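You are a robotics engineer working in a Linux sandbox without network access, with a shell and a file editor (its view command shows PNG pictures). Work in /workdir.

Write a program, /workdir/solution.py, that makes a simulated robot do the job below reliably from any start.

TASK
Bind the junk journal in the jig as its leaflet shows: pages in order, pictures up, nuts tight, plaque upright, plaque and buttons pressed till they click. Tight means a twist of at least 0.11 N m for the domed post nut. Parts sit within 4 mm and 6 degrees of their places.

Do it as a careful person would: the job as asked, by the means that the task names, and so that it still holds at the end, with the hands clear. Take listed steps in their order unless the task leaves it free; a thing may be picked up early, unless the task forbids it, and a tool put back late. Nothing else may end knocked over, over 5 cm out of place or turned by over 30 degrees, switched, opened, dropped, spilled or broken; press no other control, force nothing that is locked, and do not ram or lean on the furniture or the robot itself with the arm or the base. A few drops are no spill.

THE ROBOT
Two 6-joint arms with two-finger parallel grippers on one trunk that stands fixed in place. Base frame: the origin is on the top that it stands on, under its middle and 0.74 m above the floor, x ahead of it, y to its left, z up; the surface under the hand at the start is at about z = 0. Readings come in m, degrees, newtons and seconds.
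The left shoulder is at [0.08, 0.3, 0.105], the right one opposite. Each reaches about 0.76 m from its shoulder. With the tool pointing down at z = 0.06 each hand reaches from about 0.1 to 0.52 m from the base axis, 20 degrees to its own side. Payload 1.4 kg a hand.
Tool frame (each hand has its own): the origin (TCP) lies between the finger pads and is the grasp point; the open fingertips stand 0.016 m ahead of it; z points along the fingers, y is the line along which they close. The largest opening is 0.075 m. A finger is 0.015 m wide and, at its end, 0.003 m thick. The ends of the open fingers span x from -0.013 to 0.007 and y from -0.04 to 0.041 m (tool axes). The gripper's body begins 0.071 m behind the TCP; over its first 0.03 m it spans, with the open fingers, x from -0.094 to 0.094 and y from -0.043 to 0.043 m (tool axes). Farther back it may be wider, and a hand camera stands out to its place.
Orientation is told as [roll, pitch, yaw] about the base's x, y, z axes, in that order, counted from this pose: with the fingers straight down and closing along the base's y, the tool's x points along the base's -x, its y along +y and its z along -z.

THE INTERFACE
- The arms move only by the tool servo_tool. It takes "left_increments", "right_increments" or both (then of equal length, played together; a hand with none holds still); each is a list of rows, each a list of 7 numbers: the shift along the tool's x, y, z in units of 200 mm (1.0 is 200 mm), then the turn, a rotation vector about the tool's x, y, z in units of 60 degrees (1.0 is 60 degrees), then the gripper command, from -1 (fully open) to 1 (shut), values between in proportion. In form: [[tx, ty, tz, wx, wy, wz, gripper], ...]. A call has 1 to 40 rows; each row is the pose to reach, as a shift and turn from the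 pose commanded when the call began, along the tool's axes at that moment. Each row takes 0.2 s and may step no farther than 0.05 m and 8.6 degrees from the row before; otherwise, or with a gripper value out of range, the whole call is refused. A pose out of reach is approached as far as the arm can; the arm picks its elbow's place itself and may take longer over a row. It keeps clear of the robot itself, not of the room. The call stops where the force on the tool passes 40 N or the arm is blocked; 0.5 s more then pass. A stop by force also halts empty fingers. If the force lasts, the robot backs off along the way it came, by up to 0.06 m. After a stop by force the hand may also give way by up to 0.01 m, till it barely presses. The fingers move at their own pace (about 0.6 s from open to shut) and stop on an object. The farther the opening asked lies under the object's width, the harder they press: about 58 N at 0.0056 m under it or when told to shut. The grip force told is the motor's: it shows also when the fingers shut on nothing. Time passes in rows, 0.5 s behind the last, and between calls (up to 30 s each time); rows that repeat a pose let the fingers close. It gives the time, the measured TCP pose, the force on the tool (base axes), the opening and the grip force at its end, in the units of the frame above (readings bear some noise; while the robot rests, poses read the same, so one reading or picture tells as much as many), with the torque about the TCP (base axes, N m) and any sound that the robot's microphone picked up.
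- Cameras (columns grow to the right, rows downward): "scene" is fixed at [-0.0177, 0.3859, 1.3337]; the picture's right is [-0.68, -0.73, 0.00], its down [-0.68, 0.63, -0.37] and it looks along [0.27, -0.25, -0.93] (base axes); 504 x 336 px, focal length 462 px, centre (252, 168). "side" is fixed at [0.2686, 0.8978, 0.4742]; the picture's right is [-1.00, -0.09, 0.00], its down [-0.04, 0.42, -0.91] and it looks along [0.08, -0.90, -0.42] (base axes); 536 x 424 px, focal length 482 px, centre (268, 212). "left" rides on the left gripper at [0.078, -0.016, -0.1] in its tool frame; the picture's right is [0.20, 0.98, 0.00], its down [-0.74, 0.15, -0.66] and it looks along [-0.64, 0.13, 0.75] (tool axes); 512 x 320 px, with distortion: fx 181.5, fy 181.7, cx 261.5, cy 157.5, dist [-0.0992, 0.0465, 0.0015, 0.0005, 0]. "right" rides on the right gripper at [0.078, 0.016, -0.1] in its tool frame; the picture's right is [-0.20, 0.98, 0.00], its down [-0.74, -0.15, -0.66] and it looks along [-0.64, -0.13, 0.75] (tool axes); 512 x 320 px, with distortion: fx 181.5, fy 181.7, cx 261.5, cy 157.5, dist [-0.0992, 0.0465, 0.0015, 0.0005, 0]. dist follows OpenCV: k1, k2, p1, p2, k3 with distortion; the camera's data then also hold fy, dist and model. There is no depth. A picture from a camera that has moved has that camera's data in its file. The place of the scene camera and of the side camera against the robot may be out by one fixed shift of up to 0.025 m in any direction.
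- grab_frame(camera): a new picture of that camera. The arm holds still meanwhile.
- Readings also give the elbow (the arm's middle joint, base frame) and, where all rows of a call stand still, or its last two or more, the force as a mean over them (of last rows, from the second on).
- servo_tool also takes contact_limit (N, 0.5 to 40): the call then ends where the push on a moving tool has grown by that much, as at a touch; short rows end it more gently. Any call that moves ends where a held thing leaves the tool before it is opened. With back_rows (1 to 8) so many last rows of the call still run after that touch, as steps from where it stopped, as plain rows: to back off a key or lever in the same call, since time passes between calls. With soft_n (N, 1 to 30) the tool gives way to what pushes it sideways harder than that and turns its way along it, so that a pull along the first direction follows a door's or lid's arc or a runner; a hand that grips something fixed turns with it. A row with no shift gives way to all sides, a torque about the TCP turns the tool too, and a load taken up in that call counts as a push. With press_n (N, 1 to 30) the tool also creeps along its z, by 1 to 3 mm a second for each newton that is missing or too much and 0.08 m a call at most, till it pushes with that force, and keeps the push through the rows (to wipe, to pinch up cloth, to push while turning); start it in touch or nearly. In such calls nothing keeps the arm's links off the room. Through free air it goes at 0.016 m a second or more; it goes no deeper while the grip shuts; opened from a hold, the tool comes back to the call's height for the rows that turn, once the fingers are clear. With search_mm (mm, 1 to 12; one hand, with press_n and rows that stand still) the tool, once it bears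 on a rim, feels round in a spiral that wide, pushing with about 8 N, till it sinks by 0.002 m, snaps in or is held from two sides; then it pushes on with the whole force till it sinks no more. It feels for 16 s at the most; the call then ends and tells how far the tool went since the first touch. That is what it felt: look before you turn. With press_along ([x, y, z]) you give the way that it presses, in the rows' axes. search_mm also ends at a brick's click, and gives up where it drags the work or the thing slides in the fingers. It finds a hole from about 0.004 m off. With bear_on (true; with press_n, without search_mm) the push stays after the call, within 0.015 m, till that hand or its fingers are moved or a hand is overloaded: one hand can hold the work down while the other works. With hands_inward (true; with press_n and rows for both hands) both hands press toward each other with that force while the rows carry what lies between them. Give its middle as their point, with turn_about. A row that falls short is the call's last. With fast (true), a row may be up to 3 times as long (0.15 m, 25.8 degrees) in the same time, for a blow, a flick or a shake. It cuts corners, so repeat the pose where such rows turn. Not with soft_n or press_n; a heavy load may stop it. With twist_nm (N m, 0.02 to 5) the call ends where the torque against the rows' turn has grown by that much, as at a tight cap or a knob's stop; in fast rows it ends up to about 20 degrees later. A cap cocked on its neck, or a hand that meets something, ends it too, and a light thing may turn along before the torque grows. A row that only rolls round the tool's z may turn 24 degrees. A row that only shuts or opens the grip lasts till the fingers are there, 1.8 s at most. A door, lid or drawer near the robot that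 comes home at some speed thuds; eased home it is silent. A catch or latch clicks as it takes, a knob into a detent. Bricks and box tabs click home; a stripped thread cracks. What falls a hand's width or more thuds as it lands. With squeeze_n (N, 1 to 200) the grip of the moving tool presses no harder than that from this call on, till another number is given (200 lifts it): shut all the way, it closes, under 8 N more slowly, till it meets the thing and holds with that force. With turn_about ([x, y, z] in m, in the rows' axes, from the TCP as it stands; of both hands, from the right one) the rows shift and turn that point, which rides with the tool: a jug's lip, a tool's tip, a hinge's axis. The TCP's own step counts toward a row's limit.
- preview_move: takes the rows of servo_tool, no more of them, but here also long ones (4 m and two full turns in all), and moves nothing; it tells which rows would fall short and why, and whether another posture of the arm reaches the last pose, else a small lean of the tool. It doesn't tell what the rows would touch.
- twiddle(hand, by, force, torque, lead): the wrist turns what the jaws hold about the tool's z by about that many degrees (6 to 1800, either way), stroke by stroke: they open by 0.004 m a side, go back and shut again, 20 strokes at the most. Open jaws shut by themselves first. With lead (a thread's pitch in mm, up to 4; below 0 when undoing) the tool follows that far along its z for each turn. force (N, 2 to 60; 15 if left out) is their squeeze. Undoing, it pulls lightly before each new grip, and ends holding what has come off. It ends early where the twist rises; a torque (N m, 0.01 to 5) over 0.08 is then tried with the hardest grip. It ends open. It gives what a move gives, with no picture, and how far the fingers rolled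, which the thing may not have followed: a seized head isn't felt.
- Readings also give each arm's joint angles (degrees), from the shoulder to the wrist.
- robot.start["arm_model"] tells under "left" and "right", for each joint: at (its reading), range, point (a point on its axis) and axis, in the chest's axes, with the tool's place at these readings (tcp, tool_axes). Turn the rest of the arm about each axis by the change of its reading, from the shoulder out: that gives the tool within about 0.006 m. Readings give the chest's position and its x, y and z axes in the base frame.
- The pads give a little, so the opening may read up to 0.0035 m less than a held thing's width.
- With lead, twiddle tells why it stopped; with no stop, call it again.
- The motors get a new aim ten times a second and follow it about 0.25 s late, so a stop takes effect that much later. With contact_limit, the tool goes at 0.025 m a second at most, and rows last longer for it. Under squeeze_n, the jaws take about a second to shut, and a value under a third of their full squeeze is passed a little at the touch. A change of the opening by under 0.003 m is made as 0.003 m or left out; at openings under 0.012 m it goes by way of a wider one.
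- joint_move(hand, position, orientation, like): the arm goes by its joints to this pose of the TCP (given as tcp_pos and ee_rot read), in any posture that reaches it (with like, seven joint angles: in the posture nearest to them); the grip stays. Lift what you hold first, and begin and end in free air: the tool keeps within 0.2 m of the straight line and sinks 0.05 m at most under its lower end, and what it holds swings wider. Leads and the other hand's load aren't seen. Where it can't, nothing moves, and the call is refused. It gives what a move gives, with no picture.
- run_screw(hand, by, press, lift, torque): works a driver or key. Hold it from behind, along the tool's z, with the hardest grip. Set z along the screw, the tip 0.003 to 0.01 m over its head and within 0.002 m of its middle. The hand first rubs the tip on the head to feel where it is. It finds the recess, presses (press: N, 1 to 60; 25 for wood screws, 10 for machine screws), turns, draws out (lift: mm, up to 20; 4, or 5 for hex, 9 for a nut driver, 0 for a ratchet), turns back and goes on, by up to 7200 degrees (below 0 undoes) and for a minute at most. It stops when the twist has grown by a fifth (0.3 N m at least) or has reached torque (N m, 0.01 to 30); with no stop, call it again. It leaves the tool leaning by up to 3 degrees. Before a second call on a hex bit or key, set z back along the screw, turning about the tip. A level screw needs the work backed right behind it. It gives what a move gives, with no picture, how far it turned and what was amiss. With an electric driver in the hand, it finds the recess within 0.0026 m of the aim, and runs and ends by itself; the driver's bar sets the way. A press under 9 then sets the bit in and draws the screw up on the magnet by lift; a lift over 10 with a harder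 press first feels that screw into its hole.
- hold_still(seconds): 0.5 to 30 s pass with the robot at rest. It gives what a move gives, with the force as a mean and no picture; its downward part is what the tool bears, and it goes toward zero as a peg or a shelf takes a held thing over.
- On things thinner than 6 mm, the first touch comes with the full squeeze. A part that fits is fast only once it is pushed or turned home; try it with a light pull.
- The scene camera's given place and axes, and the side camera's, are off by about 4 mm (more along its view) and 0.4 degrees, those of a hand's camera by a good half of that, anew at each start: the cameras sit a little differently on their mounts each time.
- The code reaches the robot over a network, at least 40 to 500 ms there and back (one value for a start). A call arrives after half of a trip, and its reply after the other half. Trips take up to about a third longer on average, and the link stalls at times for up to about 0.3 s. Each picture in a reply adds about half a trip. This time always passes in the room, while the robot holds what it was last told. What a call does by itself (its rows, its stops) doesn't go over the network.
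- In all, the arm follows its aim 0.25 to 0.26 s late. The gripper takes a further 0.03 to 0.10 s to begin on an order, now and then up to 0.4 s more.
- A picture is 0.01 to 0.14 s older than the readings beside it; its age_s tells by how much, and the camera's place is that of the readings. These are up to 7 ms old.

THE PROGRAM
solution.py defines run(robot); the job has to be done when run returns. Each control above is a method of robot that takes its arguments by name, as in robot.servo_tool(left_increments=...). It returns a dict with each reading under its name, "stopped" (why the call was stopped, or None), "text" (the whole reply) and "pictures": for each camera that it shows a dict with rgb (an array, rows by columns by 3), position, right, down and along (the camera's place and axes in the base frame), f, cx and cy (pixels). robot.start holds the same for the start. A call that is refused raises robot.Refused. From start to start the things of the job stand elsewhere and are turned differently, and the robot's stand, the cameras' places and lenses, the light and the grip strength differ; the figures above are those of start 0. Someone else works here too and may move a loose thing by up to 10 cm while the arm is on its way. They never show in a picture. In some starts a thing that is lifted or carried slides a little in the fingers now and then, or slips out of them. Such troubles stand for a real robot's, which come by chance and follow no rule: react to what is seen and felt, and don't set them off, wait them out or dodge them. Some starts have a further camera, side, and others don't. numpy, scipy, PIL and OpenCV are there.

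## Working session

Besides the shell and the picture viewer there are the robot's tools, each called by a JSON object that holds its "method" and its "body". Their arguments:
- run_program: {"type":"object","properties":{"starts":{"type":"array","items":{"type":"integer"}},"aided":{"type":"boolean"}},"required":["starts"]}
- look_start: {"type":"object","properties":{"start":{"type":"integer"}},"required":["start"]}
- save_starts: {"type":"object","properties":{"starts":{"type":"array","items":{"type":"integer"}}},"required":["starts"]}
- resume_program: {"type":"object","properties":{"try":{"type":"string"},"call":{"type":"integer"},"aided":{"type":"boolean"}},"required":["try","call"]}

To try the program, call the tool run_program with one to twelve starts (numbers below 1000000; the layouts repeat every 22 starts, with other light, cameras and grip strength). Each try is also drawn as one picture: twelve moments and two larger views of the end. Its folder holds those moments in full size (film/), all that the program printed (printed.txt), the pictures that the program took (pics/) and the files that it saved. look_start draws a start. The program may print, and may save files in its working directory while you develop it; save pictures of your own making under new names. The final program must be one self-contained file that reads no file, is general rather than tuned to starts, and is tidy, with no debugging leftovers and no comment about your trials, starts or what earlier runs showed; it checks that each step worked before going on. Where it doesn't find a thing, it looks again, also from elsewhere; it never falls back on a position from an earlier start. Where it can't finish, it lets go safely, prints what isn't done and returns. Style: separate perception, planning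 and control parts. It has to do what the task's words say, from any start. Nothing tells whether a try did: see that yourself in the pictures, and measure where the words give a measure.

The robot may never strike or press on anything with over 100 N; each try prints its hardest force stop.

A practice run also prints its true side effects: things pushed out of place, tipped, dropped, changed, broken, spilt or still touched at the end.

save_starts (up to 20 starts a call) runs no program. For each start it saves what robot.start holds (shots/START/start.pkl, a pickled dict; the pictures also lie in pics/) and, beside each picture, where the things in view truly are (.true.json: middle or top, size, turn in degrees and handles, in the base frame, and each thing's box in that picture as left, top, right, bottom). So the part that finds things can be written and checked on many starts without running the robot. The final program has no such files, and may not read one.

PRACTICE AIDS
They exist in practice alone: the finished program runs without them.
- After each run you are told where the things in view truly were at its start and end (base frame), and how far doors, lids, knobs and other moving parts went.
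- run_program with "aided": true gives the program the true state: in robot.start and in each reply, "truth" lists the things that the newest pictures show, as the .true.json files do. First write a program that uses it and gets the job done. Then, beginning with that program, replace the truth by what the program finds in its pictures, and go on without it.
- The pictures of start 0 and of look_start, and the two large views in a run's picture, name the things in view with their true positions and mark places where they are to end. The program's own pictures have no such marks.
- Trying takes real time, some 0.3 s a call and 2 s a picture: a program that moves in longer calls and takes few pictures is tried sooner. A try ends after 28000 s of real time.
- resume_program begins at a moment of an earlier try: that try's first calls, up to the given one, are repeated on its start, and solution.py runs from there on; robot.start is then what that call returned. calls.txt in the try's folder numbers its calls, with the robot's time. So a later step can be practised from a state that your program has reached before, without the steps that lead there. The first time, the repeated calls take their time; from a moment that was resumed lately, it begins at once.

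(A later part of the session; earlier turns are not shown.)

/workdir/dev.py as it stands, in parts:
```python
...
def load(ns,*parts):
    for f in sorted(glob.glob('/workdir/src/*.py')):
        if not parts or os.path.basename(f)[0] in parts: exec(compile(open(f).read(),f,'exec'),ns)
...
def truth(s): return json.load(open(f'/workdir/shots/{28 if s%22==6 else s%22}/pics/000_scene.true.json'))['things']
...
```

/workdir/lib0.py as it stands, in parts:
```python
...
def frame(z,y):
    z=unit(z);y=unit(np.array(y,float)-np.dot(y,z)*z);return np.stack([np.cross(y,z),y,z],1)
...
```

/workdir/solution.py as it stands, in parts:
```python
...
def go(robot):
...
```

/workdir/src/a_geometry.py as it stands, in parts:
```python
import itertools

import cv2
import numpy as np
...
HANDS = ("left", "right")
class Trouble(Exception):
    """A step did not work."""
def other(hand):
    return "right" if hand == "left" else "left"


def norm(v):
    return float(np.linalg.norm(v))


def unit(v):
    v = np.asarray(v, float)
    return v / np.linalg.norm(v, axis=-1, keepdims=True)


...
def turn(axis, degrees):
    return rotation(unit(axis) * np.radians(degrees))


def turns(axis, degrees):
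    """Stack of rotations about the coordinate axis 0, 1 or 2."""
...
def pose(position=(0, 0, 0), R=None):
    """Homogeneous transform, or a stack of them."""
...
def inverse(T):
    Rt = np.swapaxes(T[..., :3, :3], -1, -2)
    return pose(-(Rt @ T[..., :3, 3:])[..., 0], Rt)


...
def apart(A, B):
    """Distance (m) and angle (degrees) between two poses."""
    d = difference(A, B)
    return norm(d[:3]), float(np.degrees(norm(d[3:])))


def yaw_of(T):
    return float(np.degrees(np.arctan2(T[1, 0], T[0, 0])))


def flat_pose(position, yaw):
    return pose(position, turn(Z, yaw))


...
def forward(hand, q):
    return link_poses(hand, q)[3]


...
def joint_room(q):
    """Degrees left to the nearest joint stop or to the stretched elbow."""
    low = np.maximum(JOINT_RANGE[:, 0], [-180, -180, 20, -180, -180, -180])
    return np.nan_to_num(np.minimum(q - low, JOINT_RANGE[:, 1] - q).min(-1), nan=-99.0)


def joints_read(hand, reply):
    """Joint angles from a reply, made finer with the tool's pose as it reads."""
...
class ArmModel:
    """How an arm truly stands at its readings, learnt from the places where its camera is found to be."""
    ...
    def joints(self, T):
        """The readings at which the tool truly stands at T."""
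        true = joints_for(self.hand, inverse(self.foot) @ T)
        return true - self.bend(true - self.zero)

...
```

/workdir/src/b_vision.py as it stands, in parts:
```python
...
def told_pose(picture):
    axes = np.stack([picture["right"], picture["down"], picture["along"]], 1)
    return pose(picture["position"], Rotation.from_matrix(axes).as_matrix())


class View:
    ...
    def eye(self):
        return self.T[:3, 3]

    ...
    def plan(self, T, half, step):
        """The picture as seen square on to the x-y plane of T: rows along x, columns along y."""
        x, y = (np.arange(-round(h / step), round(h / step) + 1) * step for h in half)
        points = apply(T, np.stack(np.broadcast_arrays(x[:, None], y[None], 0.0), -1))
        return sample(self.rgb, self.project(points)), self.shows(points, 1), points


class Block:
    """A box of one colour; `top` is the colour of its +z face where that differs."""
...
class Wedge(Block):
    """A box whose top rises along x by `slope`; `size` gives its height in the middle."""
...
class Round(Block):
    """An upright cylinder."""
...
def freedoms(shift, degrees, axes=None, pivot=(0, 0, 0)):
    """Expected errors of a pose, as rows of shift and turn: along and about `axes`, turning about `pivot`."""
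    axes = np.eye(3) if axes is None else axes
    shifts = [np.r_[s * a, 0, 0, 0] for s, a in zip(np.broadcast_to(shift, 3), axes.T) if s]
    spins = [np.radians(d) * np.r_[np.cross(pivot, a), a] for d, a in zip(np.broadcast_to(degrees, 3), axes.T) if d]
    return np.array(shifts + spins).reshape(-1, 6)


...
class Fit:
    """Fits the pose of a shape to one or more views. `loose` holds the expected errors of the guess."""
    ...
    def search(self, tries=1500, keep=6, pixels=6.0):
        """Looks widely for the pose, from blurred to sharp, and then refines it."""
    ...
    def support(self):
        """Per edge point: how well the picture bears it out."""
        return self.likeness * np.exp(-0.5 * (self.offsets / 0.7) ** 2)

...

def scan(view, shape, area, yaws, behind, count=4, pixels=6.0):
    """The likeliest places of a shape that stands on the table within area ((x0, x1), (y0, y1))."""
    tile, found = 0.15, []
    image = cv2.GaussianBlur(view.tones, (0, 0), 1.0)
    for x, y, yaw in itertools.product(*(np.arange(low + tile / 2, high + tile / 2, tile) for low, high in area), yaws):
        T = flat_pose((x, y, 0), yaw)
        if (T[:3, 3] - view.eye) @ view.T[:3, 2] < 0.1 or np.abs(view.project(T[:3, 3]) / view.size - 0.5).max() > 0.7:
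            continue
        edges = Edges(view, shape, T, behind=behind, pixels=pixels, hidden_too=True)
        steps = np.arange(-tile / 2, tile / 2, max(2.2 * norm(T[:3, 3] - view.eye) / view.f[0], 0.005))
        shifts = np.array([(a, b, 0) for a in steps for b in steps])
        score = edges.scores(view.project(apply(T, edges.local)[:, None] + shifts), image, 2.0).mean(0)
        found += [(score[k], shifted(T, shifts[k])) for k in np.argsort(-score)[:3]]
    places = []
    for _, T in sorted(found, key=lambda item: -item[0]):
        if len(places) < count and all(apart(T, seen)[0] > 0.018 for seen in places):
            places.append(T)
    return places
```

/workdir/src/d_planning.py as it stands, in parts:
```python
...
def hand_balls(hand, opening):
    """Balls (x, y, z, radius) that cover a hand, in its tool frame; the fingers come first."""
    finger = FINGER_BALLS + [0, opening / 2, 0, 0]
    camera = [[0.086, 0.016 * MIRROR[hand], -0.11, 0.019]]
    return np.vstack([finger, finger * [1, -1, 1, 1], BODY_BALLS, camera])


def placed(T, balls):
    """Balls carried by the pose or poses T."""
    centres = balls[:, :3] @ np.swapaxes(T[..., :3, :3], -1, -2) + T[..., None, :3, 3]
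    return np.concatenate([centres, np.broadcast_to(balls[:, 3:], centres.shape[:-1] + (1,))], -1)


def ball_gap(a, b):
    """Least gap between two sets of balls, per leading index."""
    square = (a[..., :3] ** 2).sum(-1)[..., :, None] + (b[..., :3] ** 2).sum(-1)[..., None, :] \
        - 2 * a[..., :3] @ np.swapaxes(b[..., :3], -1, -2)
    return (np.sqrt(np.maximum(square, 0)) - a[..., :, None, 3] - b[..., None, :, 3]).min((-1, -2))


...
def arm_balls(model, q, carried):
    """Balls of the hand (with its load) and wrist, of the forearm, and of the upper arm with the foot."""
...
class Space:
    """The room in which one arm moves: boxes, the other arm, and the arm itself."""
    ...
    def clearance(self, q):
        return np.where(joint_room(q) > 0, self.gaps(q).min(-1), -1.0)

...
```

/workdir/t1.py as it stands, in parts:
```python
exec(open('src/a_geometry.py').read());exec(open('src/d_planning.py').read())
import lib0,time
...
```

View /workdir/v/a.png

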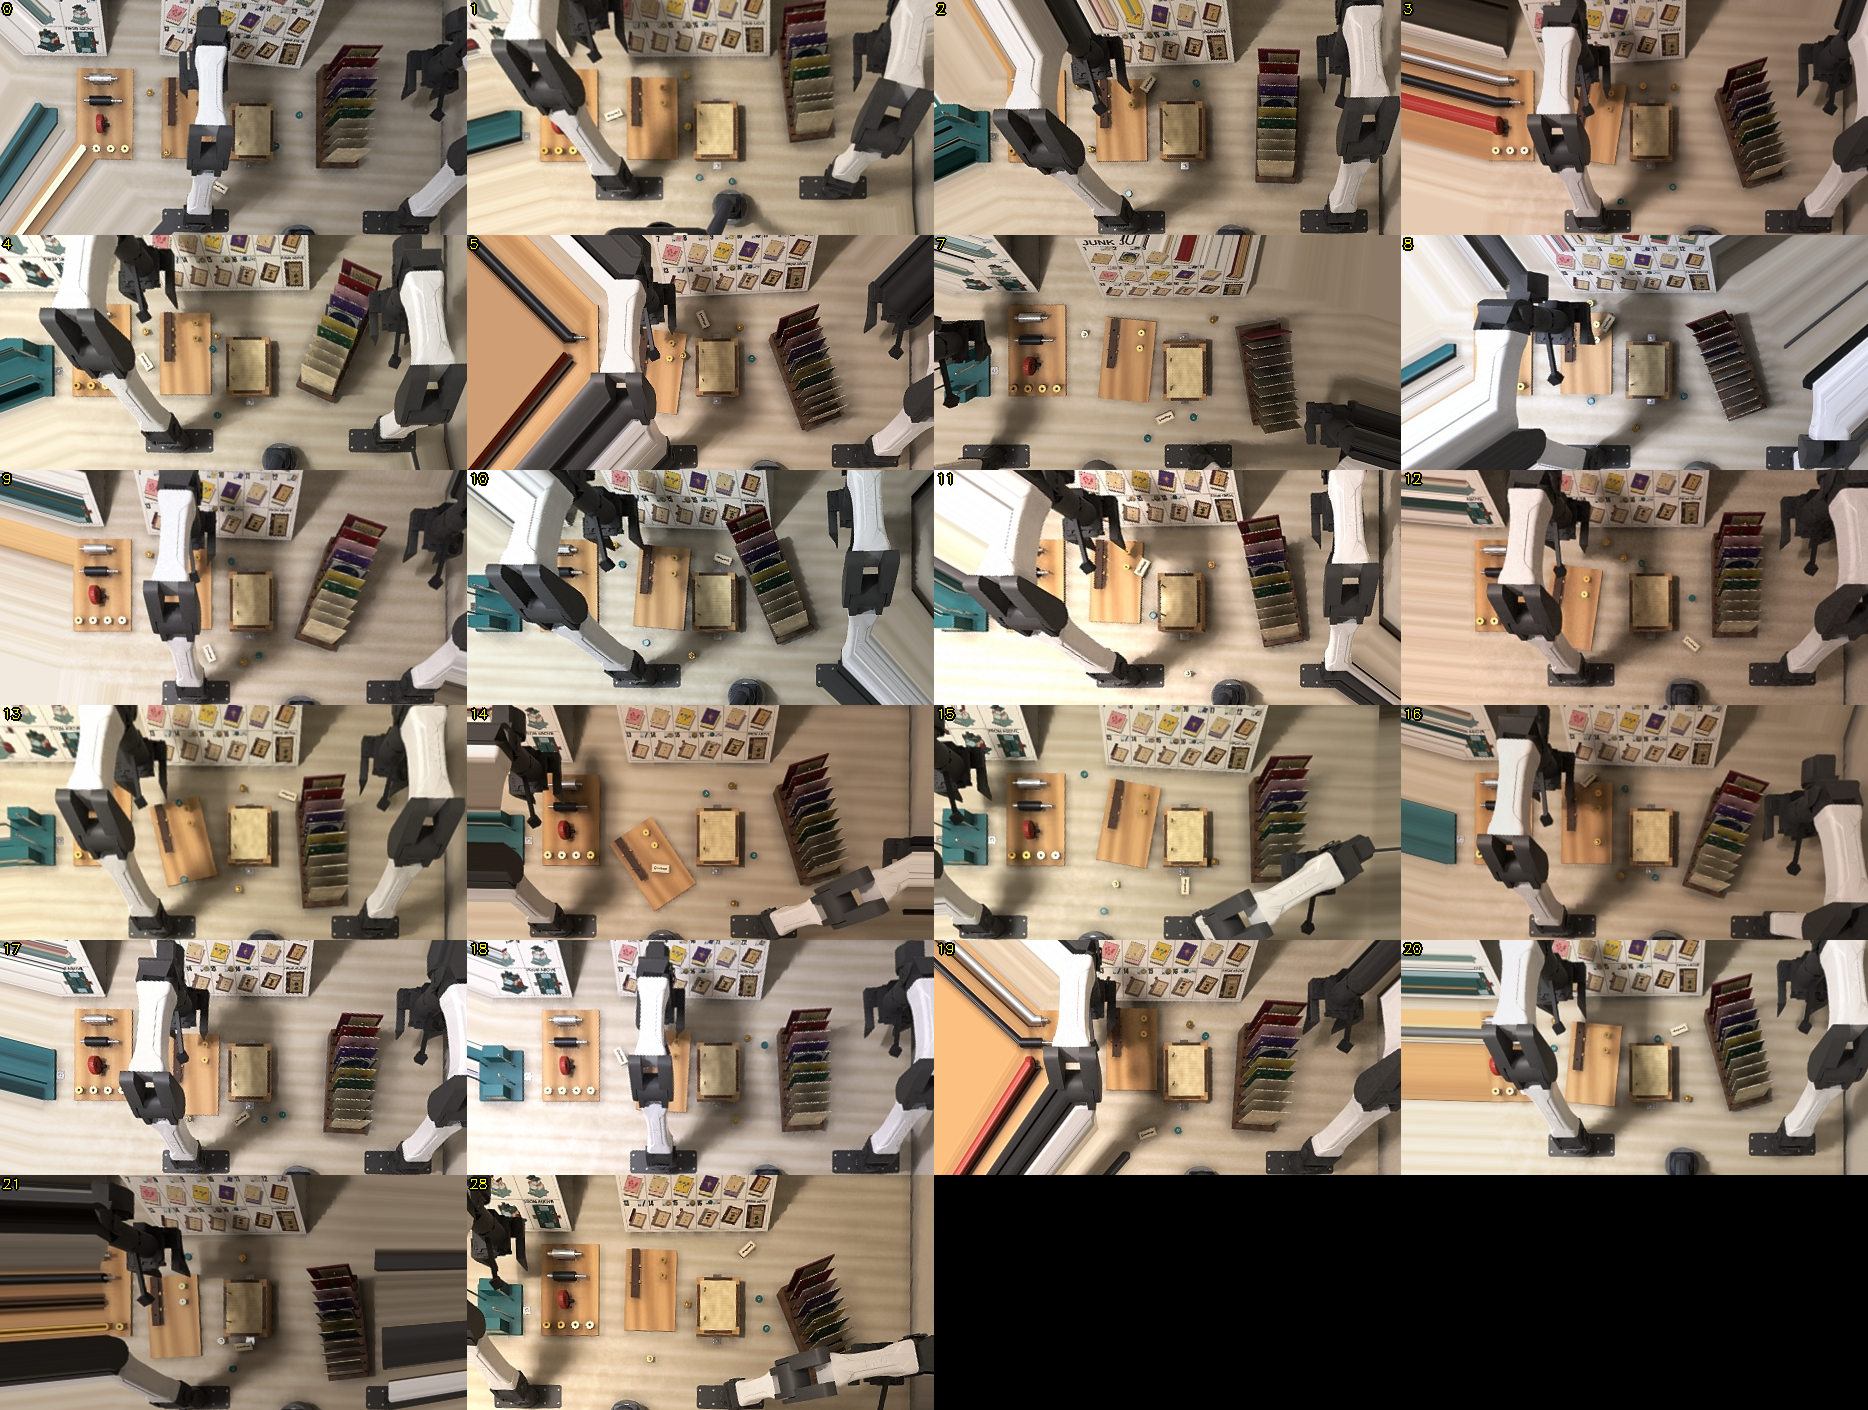

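```bash
cd /workdir
cat > src/c_things.py <<'E'
# =============================================================================
# Perception: the things of the job
# =============================================================================

TABLE, WOOD, DARK_WOOD, BRASS = (185, 175, 158), (185, 130, 80), (80, 55, 45), (150, 110, 45)
LEDGER, MAROON = (190, 175, 130), (60, 22, 28)

JIG_SIZE = np.array([0.1628, 0.1226, 0.04])
COVER_SIZE = np.array([0.142, 0.102, 0.004])
PAGE_SIZE = np.array([0.136, 0.096, 0.001])
LINING, POST_TOP, POST_DIAMETER = 0.044, 0.071, 0.0045
HOLES = np.array([[-0.04, 0.038, 0.0], [0.04, 0.038, 0.0]])

SHEETS = {"ledger": LEDGER, "green": (30, 95, 55), "yellow": (200, 170, 45), "blue": (50, 70, 110),
          "purple": (75, 40, 125), "pink": (205, 140, 160), "red": (135, 25, 30), "cover": (75, 24, 34)}
LEAFLET_ORDER = ["blue", "ledger", "red", "green", "ledger", "pink", "ledger", "yellow", "purple", "ledger", "cover"]
SLOTS = ["ledger"] * 4 + ["green", "yellow", "blue", "purple", "pink", "red", "cover"]
SLOT_PITCH, SLOT_RISE, LEAN = 0.0254, 0.004, 6.0
RACK_SIZE = np.array([0.286, 0.116, 0.045])


def sheet_size(name):
    return COVER_SIZE if name == "cover" else PAGE_SIZE


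def sheet_solid(name, T=np.eye(4), shade=1.0):
    """A page or the front cover: x runs to its top, y to its holes, z out of its picture."""
    kind = Block if name == "cover" else Card
    return kind(T[:3, 3], sheet_size(name), tuple(shade * c for c in SHEETS[name]), R=T[:3, :3])


def sheet_corners(name):
    return np.array(list(itertools.product((-1, 0, 1), (-1, 1), (0,)))) * sheet_size(name) / 2


def stack_top(laid):
    return LINING + sum(sheet_size(name)[2] for name in laid)


def jig_shape(laid=()):
    """The jig with the back cover, its posts, and the sheets that lie on it."""
    fences = [((0, 0.0554), (0.12, 0.0086)), ((0, -0.0554), (0.12, 0.0086)),
              ((0.0754, 0), (0.0086, 0.08)), ((-0.0754, 0), (0.0086, 0.08))]
    top = stack_top(laid)
    shape = [Block((0, 0, JIG_SIZE[2] / 2), JIG_SIZE, WOOD), Block((0, 0, LINING - 0.002), COVER_SIZE, MAROON, LEDGER)]
    shape += [Block((*at, 0.042), (*size, 0.004), DARK_WOOD) for at, size in fences]
    shape += [Round((x, y, (POST_TOP + top) / 2), POST_DIAMETER, POST_TOP - top, BRASS) for x, y, _ in HOLES]
    if laid:
        size = (*sheet_size(laid[-1])[:2], top - LINING)
        shape.append(Block((0, 0, (top + LINING) / 2), size, LEDGER, SHEETS[laid[-1]], edges=False))
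    return shape


def slot_pose(slot, lean=LEAN):
    """Where a sheet stands in the rack's frame."""
    foot = pose(((slot - 5) * SLOT_PITCH, 0, 0.006 + slot * SLOT_RISE), turn(Y, lean - 90))
    return foot @ pose(X * sheet_size(SLOTS[slot])[0] / 2)


def rack_shape(leans):
    """The rack with the sheets that are left in it; `leans` maps their slots to their lean."""
    wedge = Wedge((0, 0, RACK_SIZE[2] / 2), RACK_SIZE, SLOT_RISE / SLOT_PITCH, (85, 52, 38))
    return [wedge] + [sheet_solid(SLOTS[slot], slot_pose(slot, lean), 0.7) for slot, lean in leans.items()]


def find_on_table(view, shape, area, yaws, pixels):
    """The best fit of a shape that stands somewhere in the area, or None."""
    loose = freedoms((0.008, 0.008, 0.003), (0, 0, 3))
    fits = [Fit([view], shape, T, loose, behind=TABLE).search(300) for T in scan(view, shape, area, yaws, TABLE, pixels)]
    return max(fits, key=lambda fit: fit.support.sum(), default=None)


def level(T, height=0.0):
    """The pose set level at that height."""
    return flat_pose((T[0, 3], T[1, 3], height), yaw_of(T))


class Bench:
    """What is known of the things on the table."""

    def __init__(self, jig):
        self.jig, self.rack = jig, None
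        self.leans = dict.fromkeys(range(len(SLOTS)), LEAN)
        self.laid = []

    def sheet_in(self, slot):
        return self.rack @ slot_pose(slot, self.leans[slot])

    def solids(self):
        return [(self.jig, jig_shape(self.laid))] + ([] if self.rack is None else [(self.rack, rack_shape(self.leans))])
E
sed -i 's/def scan(view, shape, area, yaws, behind, count=4, pixels=6.0):/def scan(view, shape, area, yaws, behind, pixels, count=4):/' src/b_vision.py
cat > src/e_plans.py <<'E'
# =============================================================================
# Planning: obstacles, places to look from, and holds on the sheets
# =============================================================================

SHEET_OPENING = 0.014
STAND_OFF = 0.04
SLOT_LIFT = 0.028


def obstacles(bench, open_jig=False, open_rack=False, without_slot=None, floor=0.022):
    """Boxes round all that stands on the table; `floor` covers the small things that lie about."""
    x, y = bench.jig[:2, 3]
    slope = turn(Y, -55)
    boxes = [Box(pose((0, 0, floor - 1)), (5, 5, 1)),
             Box(pose((0, y - 1.565, 0)), (5, 1, 5)),
             Box(pose((0, 0, 0.5)), (0.05, 0.05, 0.5)),
             Box(pose((x + 0.19, y + 0.51, 0) + slope @ (0.17, 0, -0.05), slope), (0.17, 0.7, 0.05)),
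             Box(pose((x + 0.05, y + 0.44, 0)), (0.14, 0.085, 0.05)),
             Box(pose((x, y + 0.78, 0)), (0.11, 0.19, 0.1)),
             Box(bench.jig, (*JIG_SIZE[:2] / 2, stack_top(bench.laid) if open_jig else POST_TOP + 0.006))]
    rise = turn(Y, -np.degrees(np.arctan(SLOT_RISE / SLOT_PITCH)))
    if bench.rack is None:
        return boxes + [Box(pose((x + 0.03, y - 0.25, 0)), (0.24, 0.16, 0.19))]
    boxes.append(Box(bench.rack @ pose((0, 0, RACK_SIZE[2]), rise) @ pose(-0.05 * Z), (0.147, 0.058, 0.05)))
    if open_rack:
        boxes += [Box(bench.sheet_in(slot), sheet_size(SLOTS[slot]) / 2) for slot in bench.leans if slot != without_slot]
    elif bench.leans:
        first, last = (slot_pose(slot)[:3, 3] for slot in (min(bench.leans), max(bench.leans)))
        boxes.append(Box(bench.rack @ pose((first + last) / 2, rise), (norm(last - first) / 2 + 0.022, 0.051, 0.072)))
    return boxes


def sheet_balls(name, T):
    """Balls that cover a sheet with the pose T."""
    x, y = sheet_size(name)[:2] / 2 - 0.007
    return placed(T, np.array([(a, b, 0, 0.01) for a in np.linspace(-x, x, 7) for b in np.linspace(-y, y, 5)]))


def effort(a, b):
    """How far apart postures are, in units of about a quarter turn."""
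    return np.linalg.norm((a - b) * [1, 1, 1, 0.7, 0.7, 0.5], axis=-1) / 90


def blocked(eyes, points, balls):
    """For each eye (n, 3) and point (n, k, 3): whether a ball stands between them."""
    rays, centres = points - eyes[:, None], balls[:, :3] - eyes[:, None]
    length = np.linalg.norm(rays, axis=-1, keepdims=True)
    along = rays @ centres.transpose(0, 2, 1) / length
    inside = balls[:, 3] ** 2 - (centres ** 2).sum(-1)[:, None] + along ** 2
    return ((inside > 0) & (along > 0.03) & (along < length)).any(-1)


def viewpoints(space, points, towards, cone, distances, margin=0.025, seed=0, count=4000):
    """Postures from which the hand's camera sees the points from about `towards`, and the merit of each."""
    rng, model, centre = np.random.default_rng(seed), space.model, np.mean(points, 0)
    away = unit(rng.normal(size=(8 * count, 3)) + unit(towards) * 45 / cone)
    away = away[away @ unit(towards) > np.cos(np.radians(cone))][:count]
    n = len(away)
    across = unit(np.cross(away, rng.normal(size=(n, 3))))
    facing = np.stack([across, np.cross(-away, across), -away], -1)
    distance = rng.uniform(*distances, n)
    cameras = pose(centre + away * distance[:, None],
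                   facing @ turns(0, -rng.uniform(-5, 30, n)) @ turns(1, rng.uniform(-38, 38, n)))
    q = model.joints(cameras @ inverse(model.mount))
    keep = joint_room(q) > 4
    q, cameras, away, distance = q[keep], cameras[keep], away[keep], distance[keep]
    local = (points - cameras[:, None, :3, 3]) @ cameras[:, :3, :3]
    seen = (np.abs(local[..., :2]) < local[..., 2:] * [1.35, 0.85]).all(-1)
    seen &= ~blocked(np.zeros((len(q), 3)), local, placed(inverse(model.mount), space.carried))
    merit = 0.6 * away @ unit(towards) - 0.4 * np.log(distance / distances[0]) + np.minimum(joint_room(q), 15) / 50
    best = np.argsort(-merit - 3 * seen.mean(1))[:300]
    q, eyes, seen, merit = q[best], cameras[best, :3, 3], seen[best], merit[best]
    if space.other_balls is not None:
        seen &= ~blocked(eyes, np.broadcast_to(points, seen.shape + (3,)), space.other_balls)
    free = space.clearance(q) > margin
    return q[free], (merit + 3 * seen.mean(1))[free]


def edge_hold(point, angle, side):
    """Tool pose in a sheet's frame for a pinch at `point`; the fingers come from the direction `angle`."""
    c, s = np.cos(np.radians(angle)), np.sin(np.radians(angle))
    z, x = np.array([-c, -s, 0]), side * np.array([-s, c, 0])
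    return pose((*point, 0), np.stack([x, np.cross(z, x), z], 1))


def edge_holds(name):
    """Pinches all round a sheet."""
    x, y = sheet_size(name)[:2] / 2 - 0.004
    places = [((a, side * y), side * 90) for side in (-1, 1) for a in (-0.048, -0.025, 0, 0.025, 0.04, 0.052)]
    places += [((side * x, b), 90 - side * 90) for side in (-1, 1) for b in (-0.032, 0, 0.032)]
    return np.array([edge_hold(point, outward + slant, side)
                     for point, outward in places for slant in range(-40, 41, 10) for side in (-1, 1)])


def backed(T, distance=STAND_OFF):
    return T @ pose(-distance * Z)


def ease(space, poses, enough=0.02):
    """How well the arm takes each row of poses (n, k, 4, 4): 1 is with room to spare, below 0 is not at all."""
    q = space.model.joints(poses)
    result = np.minimum((joint_room(q).min(1) - 2) / 12, 1)
    result[np.abs(np.diff(np.nan_to_num(q), axis=1)).max((1, 2), initial=0) > 60] = -1
    able = result > 0
    if able.any():
        gap = space.clearance(q[able].reshape(-1, 6)).reshape(able.sum(), -1).min(1) / enough
        result[able] = np.minimum(result[able], gap) + 0.1 * np.minimum(gap, 2)
    return result


def slim(balls):
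    """A hand's balls with the fingers counted as thinner, for work in which they must come near things."""
    balls = balls.copy()
    balls[:2 * len(FINGER_BALLS), 3] -= 0.007
    return balls


def plan_pick(model, bench, slot, other_balls):
    """Best way for one hand to take a sheet from the rack: merit, hold, and the sheet's way out in its own frame."""
    name, sheet, holds = SLOTS[slot], bench.sheet_in(slot), edge_holds(SLOTS[slot])
    boxes = obstacles(bench, open_jig=True, open_rack=True, without_slot=slot)
    boxes += [Box(bench.jig @ pose(hole), (0.003, 0.003, POST_TOP)) for hole in HOLES]
    hand, lift = slim(hand_balls(model.hand, SHEET_OPENING)), pose(SLOT_LIFT * X)
    space = Space(model, hand, boxes, other_balls)
    merits = ease(space, np.stack([backed(sheet @ holds), sheet @ holds, sheet @ lift @ holds], 1))
    merits -= 2 * np.abs(holds[:, 0, 3])
    exits = pose([(0.16, 0, 0), (0.12, 0.115, 0), (0.07, 0.115, 0), (0.12, -0.115, 0), (0.07, -0.115, 0)])
    halfway = pose((exits[:, :3, 3] + lift[:3, 3]) / 2)
    best = (-1.0, None, None)
    for k in np.argsort(-merits)[:12]:
        if merits[k] > max(best[0], -0.1):
            space.carried = np.vstack([hand, sheet_balls(name, inverse(holds[k])) - [0, 0, 0, 0.007]])
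            out = ease(space, sheet @ np.stack([halfway, exits], 1) @ holds[k])
            merit = min(merits[k], out.max()) + 0.1 * out.max()
            best = max(best, (merit, holds[k], [lift, exits[np.argmax(out)]]), key=lambda plan: plan[0])
    return best


def over_posts(bench, name, height, tilt):
    """Pose of a sheet whose holes have their lower rims at that height on the posts' lines, its far side tilted down."""
    hinge = HOLES.mean(0)
    return bench.jig @ pose(hinge + height * Z, turn(X, tilt)) @ pose(sheet_size(name)[2] / 2 * Z - hinge)


def release_place(bench, name):
    """Height of the holes and tilt at which a sheet is let go on the posts."""
    height = max(POST_TOP - 0.007, stack_top(bench.laid) + 0.0115)
    width = sheet_size(name)[1] / 2 + HOLES[0, 1]
    return height, min(10.0, np.degrees(np.arcsin((height - stack_top(bench.laid) - 0.001) / width)))


def plan_lay(model, bench, name):
    """The hold between the holes with which a hand best brings a sheet onto the posts."""
    height, tilt = release_place(bench, name)
    y = sheet_size(name)[1] / 2 - 0.004
    options = [(slant, side) for slant in range(-40, 51, 5) for side in (-1, 1)]
    holds = np.array([edge_hold((-0.004 * side + 0.008 * np.sin(np.radians(slant)), y), 90 + slant, side)
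                      for slant, side in options])
    low, high = (over_posts(bench, name, z, tilt) @ holds for z in (height, POST_TOP + 0.035))
    space = Space(model, slim(hand_balls(model.hand, SHEET_OPENING)), obstacles(bench, open_jig=True))
    merits = ease(space, np.stack([high, low, backed(low)], 1), 0.008) - np.abs([slant for slant, _ in options]) / 150
    if merits.max() < -0.3:
        raise Trouble(f"the {name} sheet cannot be brought over the posts")
    return holds[np.argmax(merits)]


def plan_exchange(models, bench, name, left_holds, right_hold, near, seed=0):
    """A pose of the sheet at which the left hand can have each of its holds while the right hand has one.

    Returns that pose and the right hand's hold, which is chosen here unless it is given."""
    rng, count, boxes = np.random.default_rng(seed), 30000, obstacles(bench)
    hands = {hand: hand_balls(hand, 0.02) for hand in HANDS}
    holds = edge_holds(name) if right_hold is None else right_hold[None]
    room = np.min([ball_gap(placed(holds, hands["right"]), placed(T, hands["left"]))
                   for hold in left_holds for T in (hold, backed(hold))], 0)
    holds = holds[room >= min(room.max(), 0.045)]
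    chosen = holds[rng.integers(len(holds), size=count)]
    middle = np.array([0.3, 0.5 * bench.jig[1, 3] - 0.03, 0.24])
    attitudes = Rotation.random(count, random_state=seed).as_matrix()
    sheets = pose(middle + rng.normal(size=(count, 3)) * [0.04, 0.05, 0.04], attitudes)
    q_left = models["left"].joints(sheets @ left_holds[-1])
    keep = joint_room(q_left) > 8
    sheets, chosen = sheets[keep], chosen[keep]
    q_left = models["left"].joints(np.stack([sheets @ T for hold in left_holds for T in (backed(hold), hold)], 1))
    q_right = models["right"].joints(np.stack([backed(sheets @ chosen), sheets @ chosen], 1))
    room = np.minimum(joint_room(q_left).min(1), joint_room(q_right).min(1))
    merit = np.minimum(room, 22) / 22 - 0.25 * effort(q_right[:, 1], near["right"]) - 0.3 * effort(q_left[:, 1], q_left[:, -1]) \
        - 0.15 * (effort(q_left[:, 1], near["left"]) + effort(q_left[:, -1], near["left"])) - 3 * np.linalg.norm(chosen[:, :3, 3], axis=1)
    for k in np.argsort(-np.where(room > 6, merit, -99))[:min(150, (room > 6).sum())]:
        right = np.vstack([np.vstack(arm_balls(models["right"], q, hands["right"])[:2]) for q in q_right[k]])
        sheet = sheet_balls(name, sheets[k])
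        if (min(box.gap(sheet) for box in boxes) > 0.035
                and Space(models["right"], hands["right"], boxes).clearance(q_right[k]).min() > 0.025
                and Space(models["left"], hands["left"], boxes, right).clearance(q_left[k]).min() > 0.02):
            return sheets[k], chosen[k]
    raise Trouble(f"no place to pass the {name} sheet from hand to hand")
E
cat > t11.py <<'E'
import dev,pickle,time,sys;dev.load(globals())
JG=pickle.load(open('/tmp/jigs.pkl','rb'));st=pickle.load(open('shots/0/start.pkl','rb'))
M={h:ArmModel(h,inverse(forward(h,joints_read(h,st)))@told_pose(st['pictures'][h])) for h in HANDS}
def bench_of(s):
    b=Bench(pose([*JG[s][:2],0]));P=sorted([t for t in dev.truth(s) if 'page' in t['name']],key=lambda t:t['centre'][2]);b.rack=flat_pose([*P[5]['centre'][:2],0],P[5]['yaw']+90)@pose([-.007,0,0]);return b
def ds(G): return f"{G[0,3]*1e3:.0f},{G[1,3]*1e3:.0f}@{np.degrees(np.arctan2(-G[1,2],-G[0,2])):.0f}{'+' if G[2,1]<0 else '-'}"
if __name__=='__main__':
  for s in JG:
    b=bench_of(s);o=f'{s:2d}';t=time.time()
    for n,name in enumerate(LEAFLET_ORDER):
        slot=min(k for k in b.leans if SLOTS[k]==name)
        if n in(0,1,2,10):
            P={h:plan_pick(M[h],b,slot,None) for h in HANDS};h=max(P,key=lambda h:P[h][0]+.1*(h=='right'));o+=f" |{slot} {h[0]} {P[h][0]:.2f} "
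            try:
                o+=ds(P[h][1]);G=plan_lay(M['left'],b,name);o+=' L'+ds(G).split('@')[1]
                q=M['left'].joints(over_posts(b,name,.07,8)@G);o+=f'({joint_room(q):.0f})'
                T,Gr=plan_exchange(M,b,name,[G] if h=='right' else [P[h][1],G],P[h][1] if h=='right' else None,{'left':q,'right':np.array([30,10,100,30,90,0])})
            except Exception as e: o+=' !'+str(e)[:8]
        del b.leans[slot];b.laid.append(name)
    print(o,round(time.time()-t,1))
E
python t11.py
```

```text
 0 |6 l 1.00 40,44@80+ L120+(12) |0 r 0.91 64,0@-30- L120+(12) |9 l 0.96 40,44@90+ L120+(12) |10 l 1.28 0,47@70+ L120+(12) 1.0
 1 |6 l 1.03 25,44@80+ L90+(8) |0 l 0.94 52,44@60+ L90+(8) |9 l 0.93 52,44@90+ L90+(8) |10 l 1.09 52,47@70+ L95+(4) 0.9
 2 |6 l 1.00 40,44@80+ L120+(12) |0 r 0.91 64,0@-30- L120+(12) |9 l 0.93 52,44@90+ L120+(12) |10 l 1.28 0,47@60+ L125+(8) 0.9
 3 |6 l 1.02 52,44@90+ L120+(11) |0 l 0.99 52,44@80+ L120+(11) |9 l 0.87 52,44@90+ L120+(11) |10 l 1.32 0,47@50+ L120+(12) 1.0
 4 |6 r 0.95 0,-44@-70- L105+(10) |0 r 0.89 64,-32@-20- L105+(10) |9 r 0.81 52,-44@-60- L105+(10) |10 r 1.28 0,-47@-50- L110+(6) 0.9
 5 |6 l 1.00 40,44@80+ L120+(11) |0 l 0.99 52,44@80+ L120+(11) |9 l 0.87 40,44@80+ L120+(11) |10 l 1.32 0,47@50+ L120+(12) 0.9
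 7 |6 r 1.07 25,44@70- L90-(23) !no place |0 r 0.94 52,44@60+ L90-(23) !no place |9 r 0.76 25,44@70- L90-(23) !no place |10 r 1.28 0,47@50+ L90-(23) !no place 1.0
 8 |6 l 0.99 52,44@80+ L120+(12) |0 l 0.99 52,44@80+ L120+(12) |9 l 0.87 40,44@80+ L120+(12) |10 l 1.32 0,47@50+ L125+(8) !no place 1.1
 9 |6 r 1.03 25,-44@-80- L120+(11) |0 r 0.91 64,32@-30- L120+(11) |9 r 0.82 25,-44@-80- L120+(11) |10 r 1.32 0,-47@-50- L125+(7) 0.8
10 |6 l 0.94 52,44@60+ L105+(10) |0 l 0.99 52,44@80+ L105+(10) |9 l 0.83 52,44@80+ L105+(10) |10 l 1.32 0,47@50+ L110+(6) 0.9
11 |6 l 1.00 40,44@80+ L90-(4) |0 l 0.99 52,44@80+ L90-(4) |9 l 0.87 40,44@80+ L90-(4) |10 l 1.32 0,47@50+ L95-(-2) 1.0
12 |6 l 0.99 52,44@80+ L95+(7) |0 r 0.91 64,32@-30- L95+(7) |9 l 0.96 40,44@90+ L95+(7) |10 l 1.28 0,47@50+ L110+(5) 1.0
13 |6 l 0.99 52,44@80+ L105+(20) |0 l 0.99 52,44@80+ L105+(20) |9 l 0.87 40,44@80+ L105+(20) |10 l 1.32 0,47@50+ L105+(20) 1.0
14 |6 r 0.88 64,-32@40+ L90-(21) !no place |0 r 0.91 64,0@30+ L90-(21) !no place |9 l 0.66 52,44@90+ L90-(21) |10 r 1.10 -25,47@50+ L90-(21) !no place 1.1
15 |6 r 0.94 52,44@60+ L90-(23) !no place |0 r 0.94 52,44@60+ L90-(23) !no place |9 r 0.62 25,44@60+ L90-(23) !no place |10 r 1.17 -25,47@60+ L90-(23) !no place 0.9
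16 |6 r 0.91 0,-44@-70- L105+(21) |0 r 0.88 64,0@-20- L105+(21) |9 l 0.72 25,44@80+ L105+(21) |10 r 1.32 0,-47@-60- L105+(21) 0.9
17 |6 l 1.02 52,44@90+ L120+(12) |0 l 0.99 52,44@80+ L120+(12) |9 l 0.96 40,44@90+ L120+(12) |10 l 1.28 0,47@60+ L125+(8) 1.0
18 |6 l 0.99 52,44@80+ L120+(11) |0 r 0.91 64,32@-30- L120+(11) |9 l 0.87 40,44@80+ L120+(11) |10 l 1.28 0,47@50+ L120+(12) 0.9
19 |6 l 0.99 52,44@80+ L105+(21) |0 r 0.91 64,32@-30- L105+(21) |9 l 0.87 40,44@80+ L105+(21) |10 l 1.27 0,47@60+ L105+(21) 1.0
20 |6 l 1.00 40,44@80+ L95+(7) |0 l 0.99 52,44@80+ L95+(7) |9 l 0.87 40,44@80+ L95+(7) |10 l 1.32 0,47@50+ L110+(5) 1.0
21 |6 l 1.00 40,44@80+ L120+(12) |0 l 0.99 52,44@80+ L120+(12) |9 l 0.93 52,44@90+ L120+(12) |10 l 1.32 0,47@50+ L125+(8) !no place 0.9
28 |6 r 1.00 40,44@80+ L90-(23) !no place |0 r 0.94 52,44@50+ L90-(23) !no place |9 r 0.87 40,44@80+ L90-(23) !no place |10 r 1.32 0,47@50+ L90-(23) !no place 0.8
```

```bash
cd /workdir && python - <<'E'
s=open('src/e_plans.py').read()
a=s.index('def plan_pick(')
s=s[:a]+'''class Hold(NamedTuple):
    """A hand and its tool's pose in the frame of the thing that it holds."""
    hand: str
    T: np.ndarray


def post_boxes(bench):
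    return [Box(bench.jig @ pose(hole), (0.002, 0.002, POST_TOP)) for hole in HOLES]


def pick_options(model, bench, slot):
    """Ways to take a sheet from the rack: merit, hold, and the sheet's way out in its own frame."""
    name, sheet, holds = SLOTS[slot], bench.sheet_in(slot), edge_holds(SLOTS[slot])
    boxes = obstacles(bench, open_jig=True, open_rack=True, without_slot=slot) + post_boxes(bench)
    hand, lift = slim(hand_balls(model.hand, SHEET_OPENING)), pose(SLOT_LIFT * X)
    space = Space(model, hand, boxes)
    merits = ease(space, np.stack([backed(sheet @ holds), sheet @ holds, sheet @ lift @ holds], 1))
    exits = pose([(0.16, 0, 0), (0.12, 0.115, 0), (0.07, 0.115, 0), (0.12, -0.115, 0), (0.07, -0.115, 0)])
    halfway = pose((exits[:, :3, 3] + lift[:3, 3]) / 2)
    options = []
    for k in np.argsort(-merits)[:min(30, (merits > 0).sum())]:
        space.carried = np.vstack([hand, sheet_balls(name, inverse(holds[k])) - [0, 0, 0, 0.007]])
        out = ease(space, sheet @ np.stack([halfway, exits], 1) @ holds[k])
        if out.max() > 0:
            merit = min(merits[k], out.max() + 0.2) - norm(holds[k, :3, 3])
            options.append((merit, Hold(model.hand, holds[k]), [lift, exits[np.argmax(out)]]))
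    return options


def over_posts(bench, name, height, tilt):
    """Pose of a sheet with its holes on the posts' lines and its underside there at that height, in the mean."""
    hinge = HOLES.mean(0)
    R = turn(Y, tilt[1]) @ turn(X, tilt[0])
    return bench.jig @ pose(hinge + height * Z, R) @ pose(sheet_size(name)[2] / 2 * Z - hinge)


def stagger(tilt):
    """How far each hole of a tilted sheet lies above or below their mean."""
    return abs(np.sin(np.radians(tilt[1]))) * HOLES[1, 0]


def release_height(bench, tilt):
    return max(POST_TOP - 0.007, stack_top(bench.laid) + 0.012) - stagger(tilt)


def lay_options(model, bench, name):
    """Ways to bring a sheet onto the posts: merit, hold, and the sheet's tilt about x and y."""
    x, y = sheet_size(name)[:2] / 2 - 0.004
    ways = [((-0.004 * side + 0.008 * np.sin(np.radians(angle - 90)), y), angle, side)
            for angle in range(50, 146, 5) for side in (-1, 1)]
    ways += [((-x, b), angle, side) for b in (-0.02, 0.012) for angle in range(130, 231, 10) for side in (-1, 1)]
    holds = np.array([edge_hold(*way) for way in ways])
    space = Space(model, slim(hand_balls(model.hand, SHEET_OPENING)), obstacles(bench, open_jig=True) + post_boxes(bench))
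    options = []
    for pitch in (0.0, 2.5, 5.0):
        spare = release_height(bench, (0, pitch)) - x * np.sin(np.radians(pitch)) - stack_top(bench.laid) - 0.001
        tilt = (min(10.0, np.degrees(spare / (y + 0.042))), pitch)
        low, high = (over_posts(bench, name, z, tilt) @ holds for z in (release_height(bench, tilt), POST_TOP + 0.03))
        merits = ease(space, np.stack([high, low, backed(low, 0.03)], 1), 0.008)
        merits -= pitch / 25 + 3 * np.abs(holds[:, 0, 3]) + 0.1 * np.abs(holds[:, 0, 2])
        options += [(merit, Hold(model.hand, T), tilt) for merit, T in zip(merits, holds) if merit > -0.3 and spare >= 0]
    return options


def hand_room(hold, others):
    """Gap between a hand on a sheet and the other hand at each of the other holds, also as they come and go."""
    mine = np.vstack([placed(T, hand_balls(hold.hand, 0.02)) for T in (hold.T, backed(hold.T))])
    theirs = hand_balls(other(hold.hand), 0.02)
    return np.minimum(ball_gap(placed(others, theirs), mine), ball_gap(placed(backed(others), theirs), mine))


def passes_needed(hold, wanted):
    if hold.hand == wanted.hand:
        return 2
    return 1 if hand_room(hold, wanted.T) > HAND_GAP else 3


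def plan_sheet(models, bench, slot):
    """The pick and the lay that together suit a sheet best."""
    picks = sorted((o for hand in HANDS for o in pick_options(models[hand], bench, slot)), key=lambda o: -o[0])
    lays = sorted((o for hand in HANDS for o in lay_options(models[hand], bench, SLOTS[slot])), key=lambda o: -o[0])
    if not picks or not lays:
        raise Trouble(f"the {SLOTS[slot]} sheet is out of reach")
    best, most = None, -np.inf
    for pick, lay in itertools.product(picks, lays[:40]):
        if min(pick[0], 0.9) + lay[0] - 0.15 > most:
            merit = min(pick[0], 0.9) + lay[0] - 0.15 * passes_needed(pick[1], lay[1])
            if merit > most:
                best, most = (pick[1:], lay[1:]), merit
    return best


def next_holds(name, hold, wanted):
    """Holds for the free hand that bring the sheet one pass nearer to the wanted hold."""
    passes = passes_needed(hold, wanted)
    if passes == 1:
        return wanted.T[None]
    holds = edge_holds(name)
    room = hand_room(hold, holds)
    if passes == 2:
        room = np.minimum(room, hand_room(wanted, holds))
    return holds[room >= min(room.max(), 0.045)]


def plan_pass(models, bench, name, hold, holds, near, seed=0):
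    """A pose of the sheet at which the free hand can take it with one of `holds`, and that hold."""
    rng, count, boxes = np.random.default_rng(seed), 30000, obstacles(bench)
    giver, taker = hold.hand, other(hold.hand)
    middle = np.array([0.3, 0.5 * bench.jig[1, 3] - 0.03, 0.25])
    attitudes = Rotation.random(count, random_state=seed).as_matrix()
    sheets = pose(middle + rng.normal(size=(count, 3)) * [0.04, 0.05, 0.04], attitudes)
    sheets = sheets[joint_room(models[giver].joints(sheets @ hold.T)) > 8]
    chosen = holds[rng.integers(len(holds), size=len(sheets))]
    q = {hand: models[hand].joints(np.stack([backed(sheets @ T), sheets @ T], 1))
         for hand, T in ((giver, hold.T), (taker, chosen))}
    room = np.minimum(*(joint_room(q[hand]).min(1) for hand in HANDS))
    merit = np.minimum(room, 22) / 22 - 3 * np.linalg.norm(chosen[:, :3, 3], axis=1) \\
        - 0.25 * sum(effort(q[hand][:, 1], near[hand]) for hand in HANDS)
    hands = {hand: hand_balls(hand, 0.02) for hand in HANDS}
    for k in np.argsort(-np.where(room > 6, merit, -99))[:min(200, (room > 6).sum())]:
        giving = np.vstack(arm_balls(models[giver], q[giver][k, 1], hands[giver]))
        if (min(box.gap(sheet_balls(name, sheets[k])) for box in boxes) > 0.03
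                and Space(models[giver], hands[giver], boxes).clearance(q[giver][k]).min() > 0.025
                and Space(models[taker], hands[taker], boxes).clearance(q[taker][k]).min() > 0.025
                and Space(models[taker], hands[taker], [], giving).clearance(q[taker][k]).min() > HAND_GAP - 0.003):
            return sheets[k], Hold(taker, chosen[k])
    raise Trouble(f"no place to pass the {name} sheet from hand to hand")
'''
s=s.replace("SLOT_LIFT = 0.028","SLOT_LIFT = 0.028\nHAND_GAP = 0.022")
open('src/e_plans.py','w').write(s)
s=open('src/a_geometry.py').read()
open('src/a_geometry.py','w').write(s.replace("import itertools\n","import itertools\nfrom typing import NamedTuple\n"))
s=open('t11.py').read()
s=s[:s.index("            P={h:plan")]+'''            o+=f' |{slot} '
            try:
                (H,ex),(W,tilt)=plan_sheet(M,b,slot);q=M[W.hand].joints(over_posts(b,name,.066,tilt)@W.T)
                o+=f'{H.hand[0]}{ds(H.T)}'
                while H.hand!=W.hand or apart(H.T,W.T)[0]>1e-6:
                    T,H=plan_pass(M,b,name,H,next_holds(name,H,W),{'left':np.array([20,10,100,30,90,0]),'right':np.array([30,10,100,30,90,0])});o+='>'
                o+=f'{W.hand[0]}{ds(W.T)} {tilt[0]:.0f}/{tilt[1]:.0f}({joint_room(q):.0f})'
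            except Trouble as e: o+=' !'+str(e)[:8]
        del b.leans[slot];b.laid.append(name)
    print(o,round(time.time()-t,1))
'''
open('t11.py','w').write(s)
E
python t11.py
```

```text
 0 |6 l52,44@80+>>l-0,44@120+ 10/0(12) |0 r64,0@-30->l-0,44@120+ 10/0(12) |9 l40,44@90+>>l-0,44@120+ 10/0(12) |10 l25,47@70+>>l-0,47@120+ 7/0(12) 1.8
 1 |6 l52,44@90+>>l-4,44@90+ 10/0(9) |0 l52,44@60+>>l-4,44@90+ 10/0(9) |9 l52,44@90+>>l-4,44@90+ 10/0(9) |10 l52,47@70+>>l-4,47@90+ 7/0(7) 1.7
 2 |6 l52,44@80+>>l-0,44@120+ 10/0(12) |0 r64,0@-30->l-0,44@120+ 10/0(12) |9 l52,44@90+>>l-0,44@120+ 10/0(12) |10 l0,47@60+l-0,47@120+ 7/0(11) 1.4
 3 |6 l52,44@90+>>l-0,44@120+ 10/0(12) |0 l52,44@80+>>l-0,44@120+ 10/0(12) |9 l52,44@90+>>l-0,44@120+ 10/0(12) |10 l0,47@50+l-0,47@120+ 7/0(11) 1.5
 4 |6 r52,-44@-60->l-2,44@105+ 10/0(12) |0 r64,-32@-20->l-2,44@105+ 10/0(12) |9 r52,-44@-60->l-2,44@105+ 10/0(12) |10 r0,-47@-50->l-2,47@105+ 7/0(10) 1.0
 5 |6 l52,44@80+>>l-0,44@120+ 10/0(12) |0 l52,44@80+>>l-0,44@120+ 10/0(12) |9 l40,44@80+>>l-0,44@120+ 10/0(12) |10 l0,47@50+l-0,47@120+ 7/0(11) 1.5
 7 |6 r64,-32@40+>l5,44@100- 10/0(23) |0 r64,-32@30+>l4,44@90- 10/0(22) |9 r25,44@70->>>l4,44@90- 10/0(22) |10 r0,47@50+>>>l4,47@90- 7/0(24) 1.9
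 8 |6 l52,44@80+>>l-0,44@120+ 10/0(13) |0 l52,44@80+>>l-0,44@120+ 10/0(13) |9 l40,44@80+>>l-0,44@120+ 10/0(13) |10 l0,47@50+l-0,47@120+ 7/0(12) 1.4
 9 |6 r25,-44@-80->l-0,44@120+ 10/0(12) |0 r64,0@-30->l-0,44@120+ 10/0(12) |9 r52,-44@-70->l-0,44@120+ 10/0(12) |10 r0,-47@-50->l-0,47@120+ 7/0(11) 1.2
10 |6 l52,44@60+>>l-2,44@105+ 10/0(12) |0 l52,44@80+>>l-2,44@105+ 10/0(12) |9 l52,44@80+>>l-2,44@105+ 10/0(12) |10 l0,47@50+>>l-2,47@105+ 7/0(10) 1.9
11 |6 l52,44@80+>>l-1,44@110+ 10/0(8) |0 r64,32@-40->l-1,44@110+ 10/0(8) |9 l40,44@80+>>l-1,44@110+ 10/0(8) |10 l0,47@50+>>l5,47@95- 7/0(1) 1.7
12 |6 l52,44@80+>>l-2,44@105+ 10/0(11) |0 r64,32@-30->l-2,44@105+ 10/0(11) |9 l40,44@90+>>l-2,44@105+ 10/0(11) |10 l0,47@50+>>l-2,47@105+ 7/0(9) 1.7
13 |6 l52,44@80+>>l-3,44@100+ 10/0(20) |0 l52,44@80+>>l-3,44@100+ 10/0(20) |9 l40,44@80+>>l-3,44@100+ 10/0(20) |10 l0,47@50+>>l-2,47@105+ 7/0(18) 1.8
14 |6 r64,-32@40+>l5,44@100- 10/0(21) |0 r64,-32@30+>l4,44@90- 10/0(19) |9 l52,44@90+>>l4,44@90- 10/0(19) |10 r-25,47@50+>>>l4,47@90- 7/0(18) 1.6
15 |6 r52,44@60+>>>l4,44@90- 10/0(22) |0 r64,-32@30+>l4,44@90- 10/0(22) |9 r25,44@60+>>>l4,44@90- 10/0(22) |10 r-25,47@60+>>>l4,47@90- 7/0(23) 2.2
16 |6 r52,-44@-50->l-3,44@100+ 10/0(20) |0 r64,0@-20->l-3,44@100+ 10/0(20) |9 r25,-44@-70->l-3,44@100+ 10/0(20) |10 r0,-47@-50->l-2,47@105+ 7/0(18) 1.1
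17 |6 r64,32@-40->l-0,44@120+ 10/0(13) |0 r64,32@-20->l-0,44@120+ 10/0(13) |9 l40,44@90+>>l-0,44@120+ 10/0(13) |10 l0,47@60+l-0,47@120+ 7/0(12) 1.2
18 |6 r64,32@-40->l-0,44@120+ 10/0(12) |0 r64,0@-30->l-0,44@120+ 10/0(12) |9 l40,44@80+>>l-0,44@120+ 10/0(12) |10 l0,47@50+l-0,47@120+ 7/0(11) 1.2
19 |6 l52,44@80+>>l-3,44@100+ 10/0(20) |0 r64,32@-30->l-3,44@100+ 10/0(20) |9 l40,44@80+>>l-3,44@100+ 10/0(20) |10 l25,47@60+>>l-2,47@105+ 7/0(19) 1.7
20 |6 l52,44@80+>>l-2,44@105+ 10/0(11) |0 l52,44@80+>>l-2,44@105+ 10/0(11) |9 l40,44@80+>>l-2,44@105+ 10/0(11) |10 l0,47@50+>>l-2,47@105+ 7/0(9) 1.8
21 |6 l52,44@80+>>l-0,44@120+ 10/0(13) |0 l52,44@80+>>l-0,44@120+ 10/0(13) |9 l52,44@90+>>l-0,44@120+ 10/0(13) |10 l0,47@50+l-0,47@120+ 7/0(12) 1.5
28 |6 r64,32@30+>l-2,44@105+ 10/0(34) |0 r64,-32@20+>l4,44@90- 10/0(22) |9 r64,-32@40+>l5,44@100- 10/0(23) |10 r67,32@40+>l-1,47@115+ 7/0(26) 1.2
```

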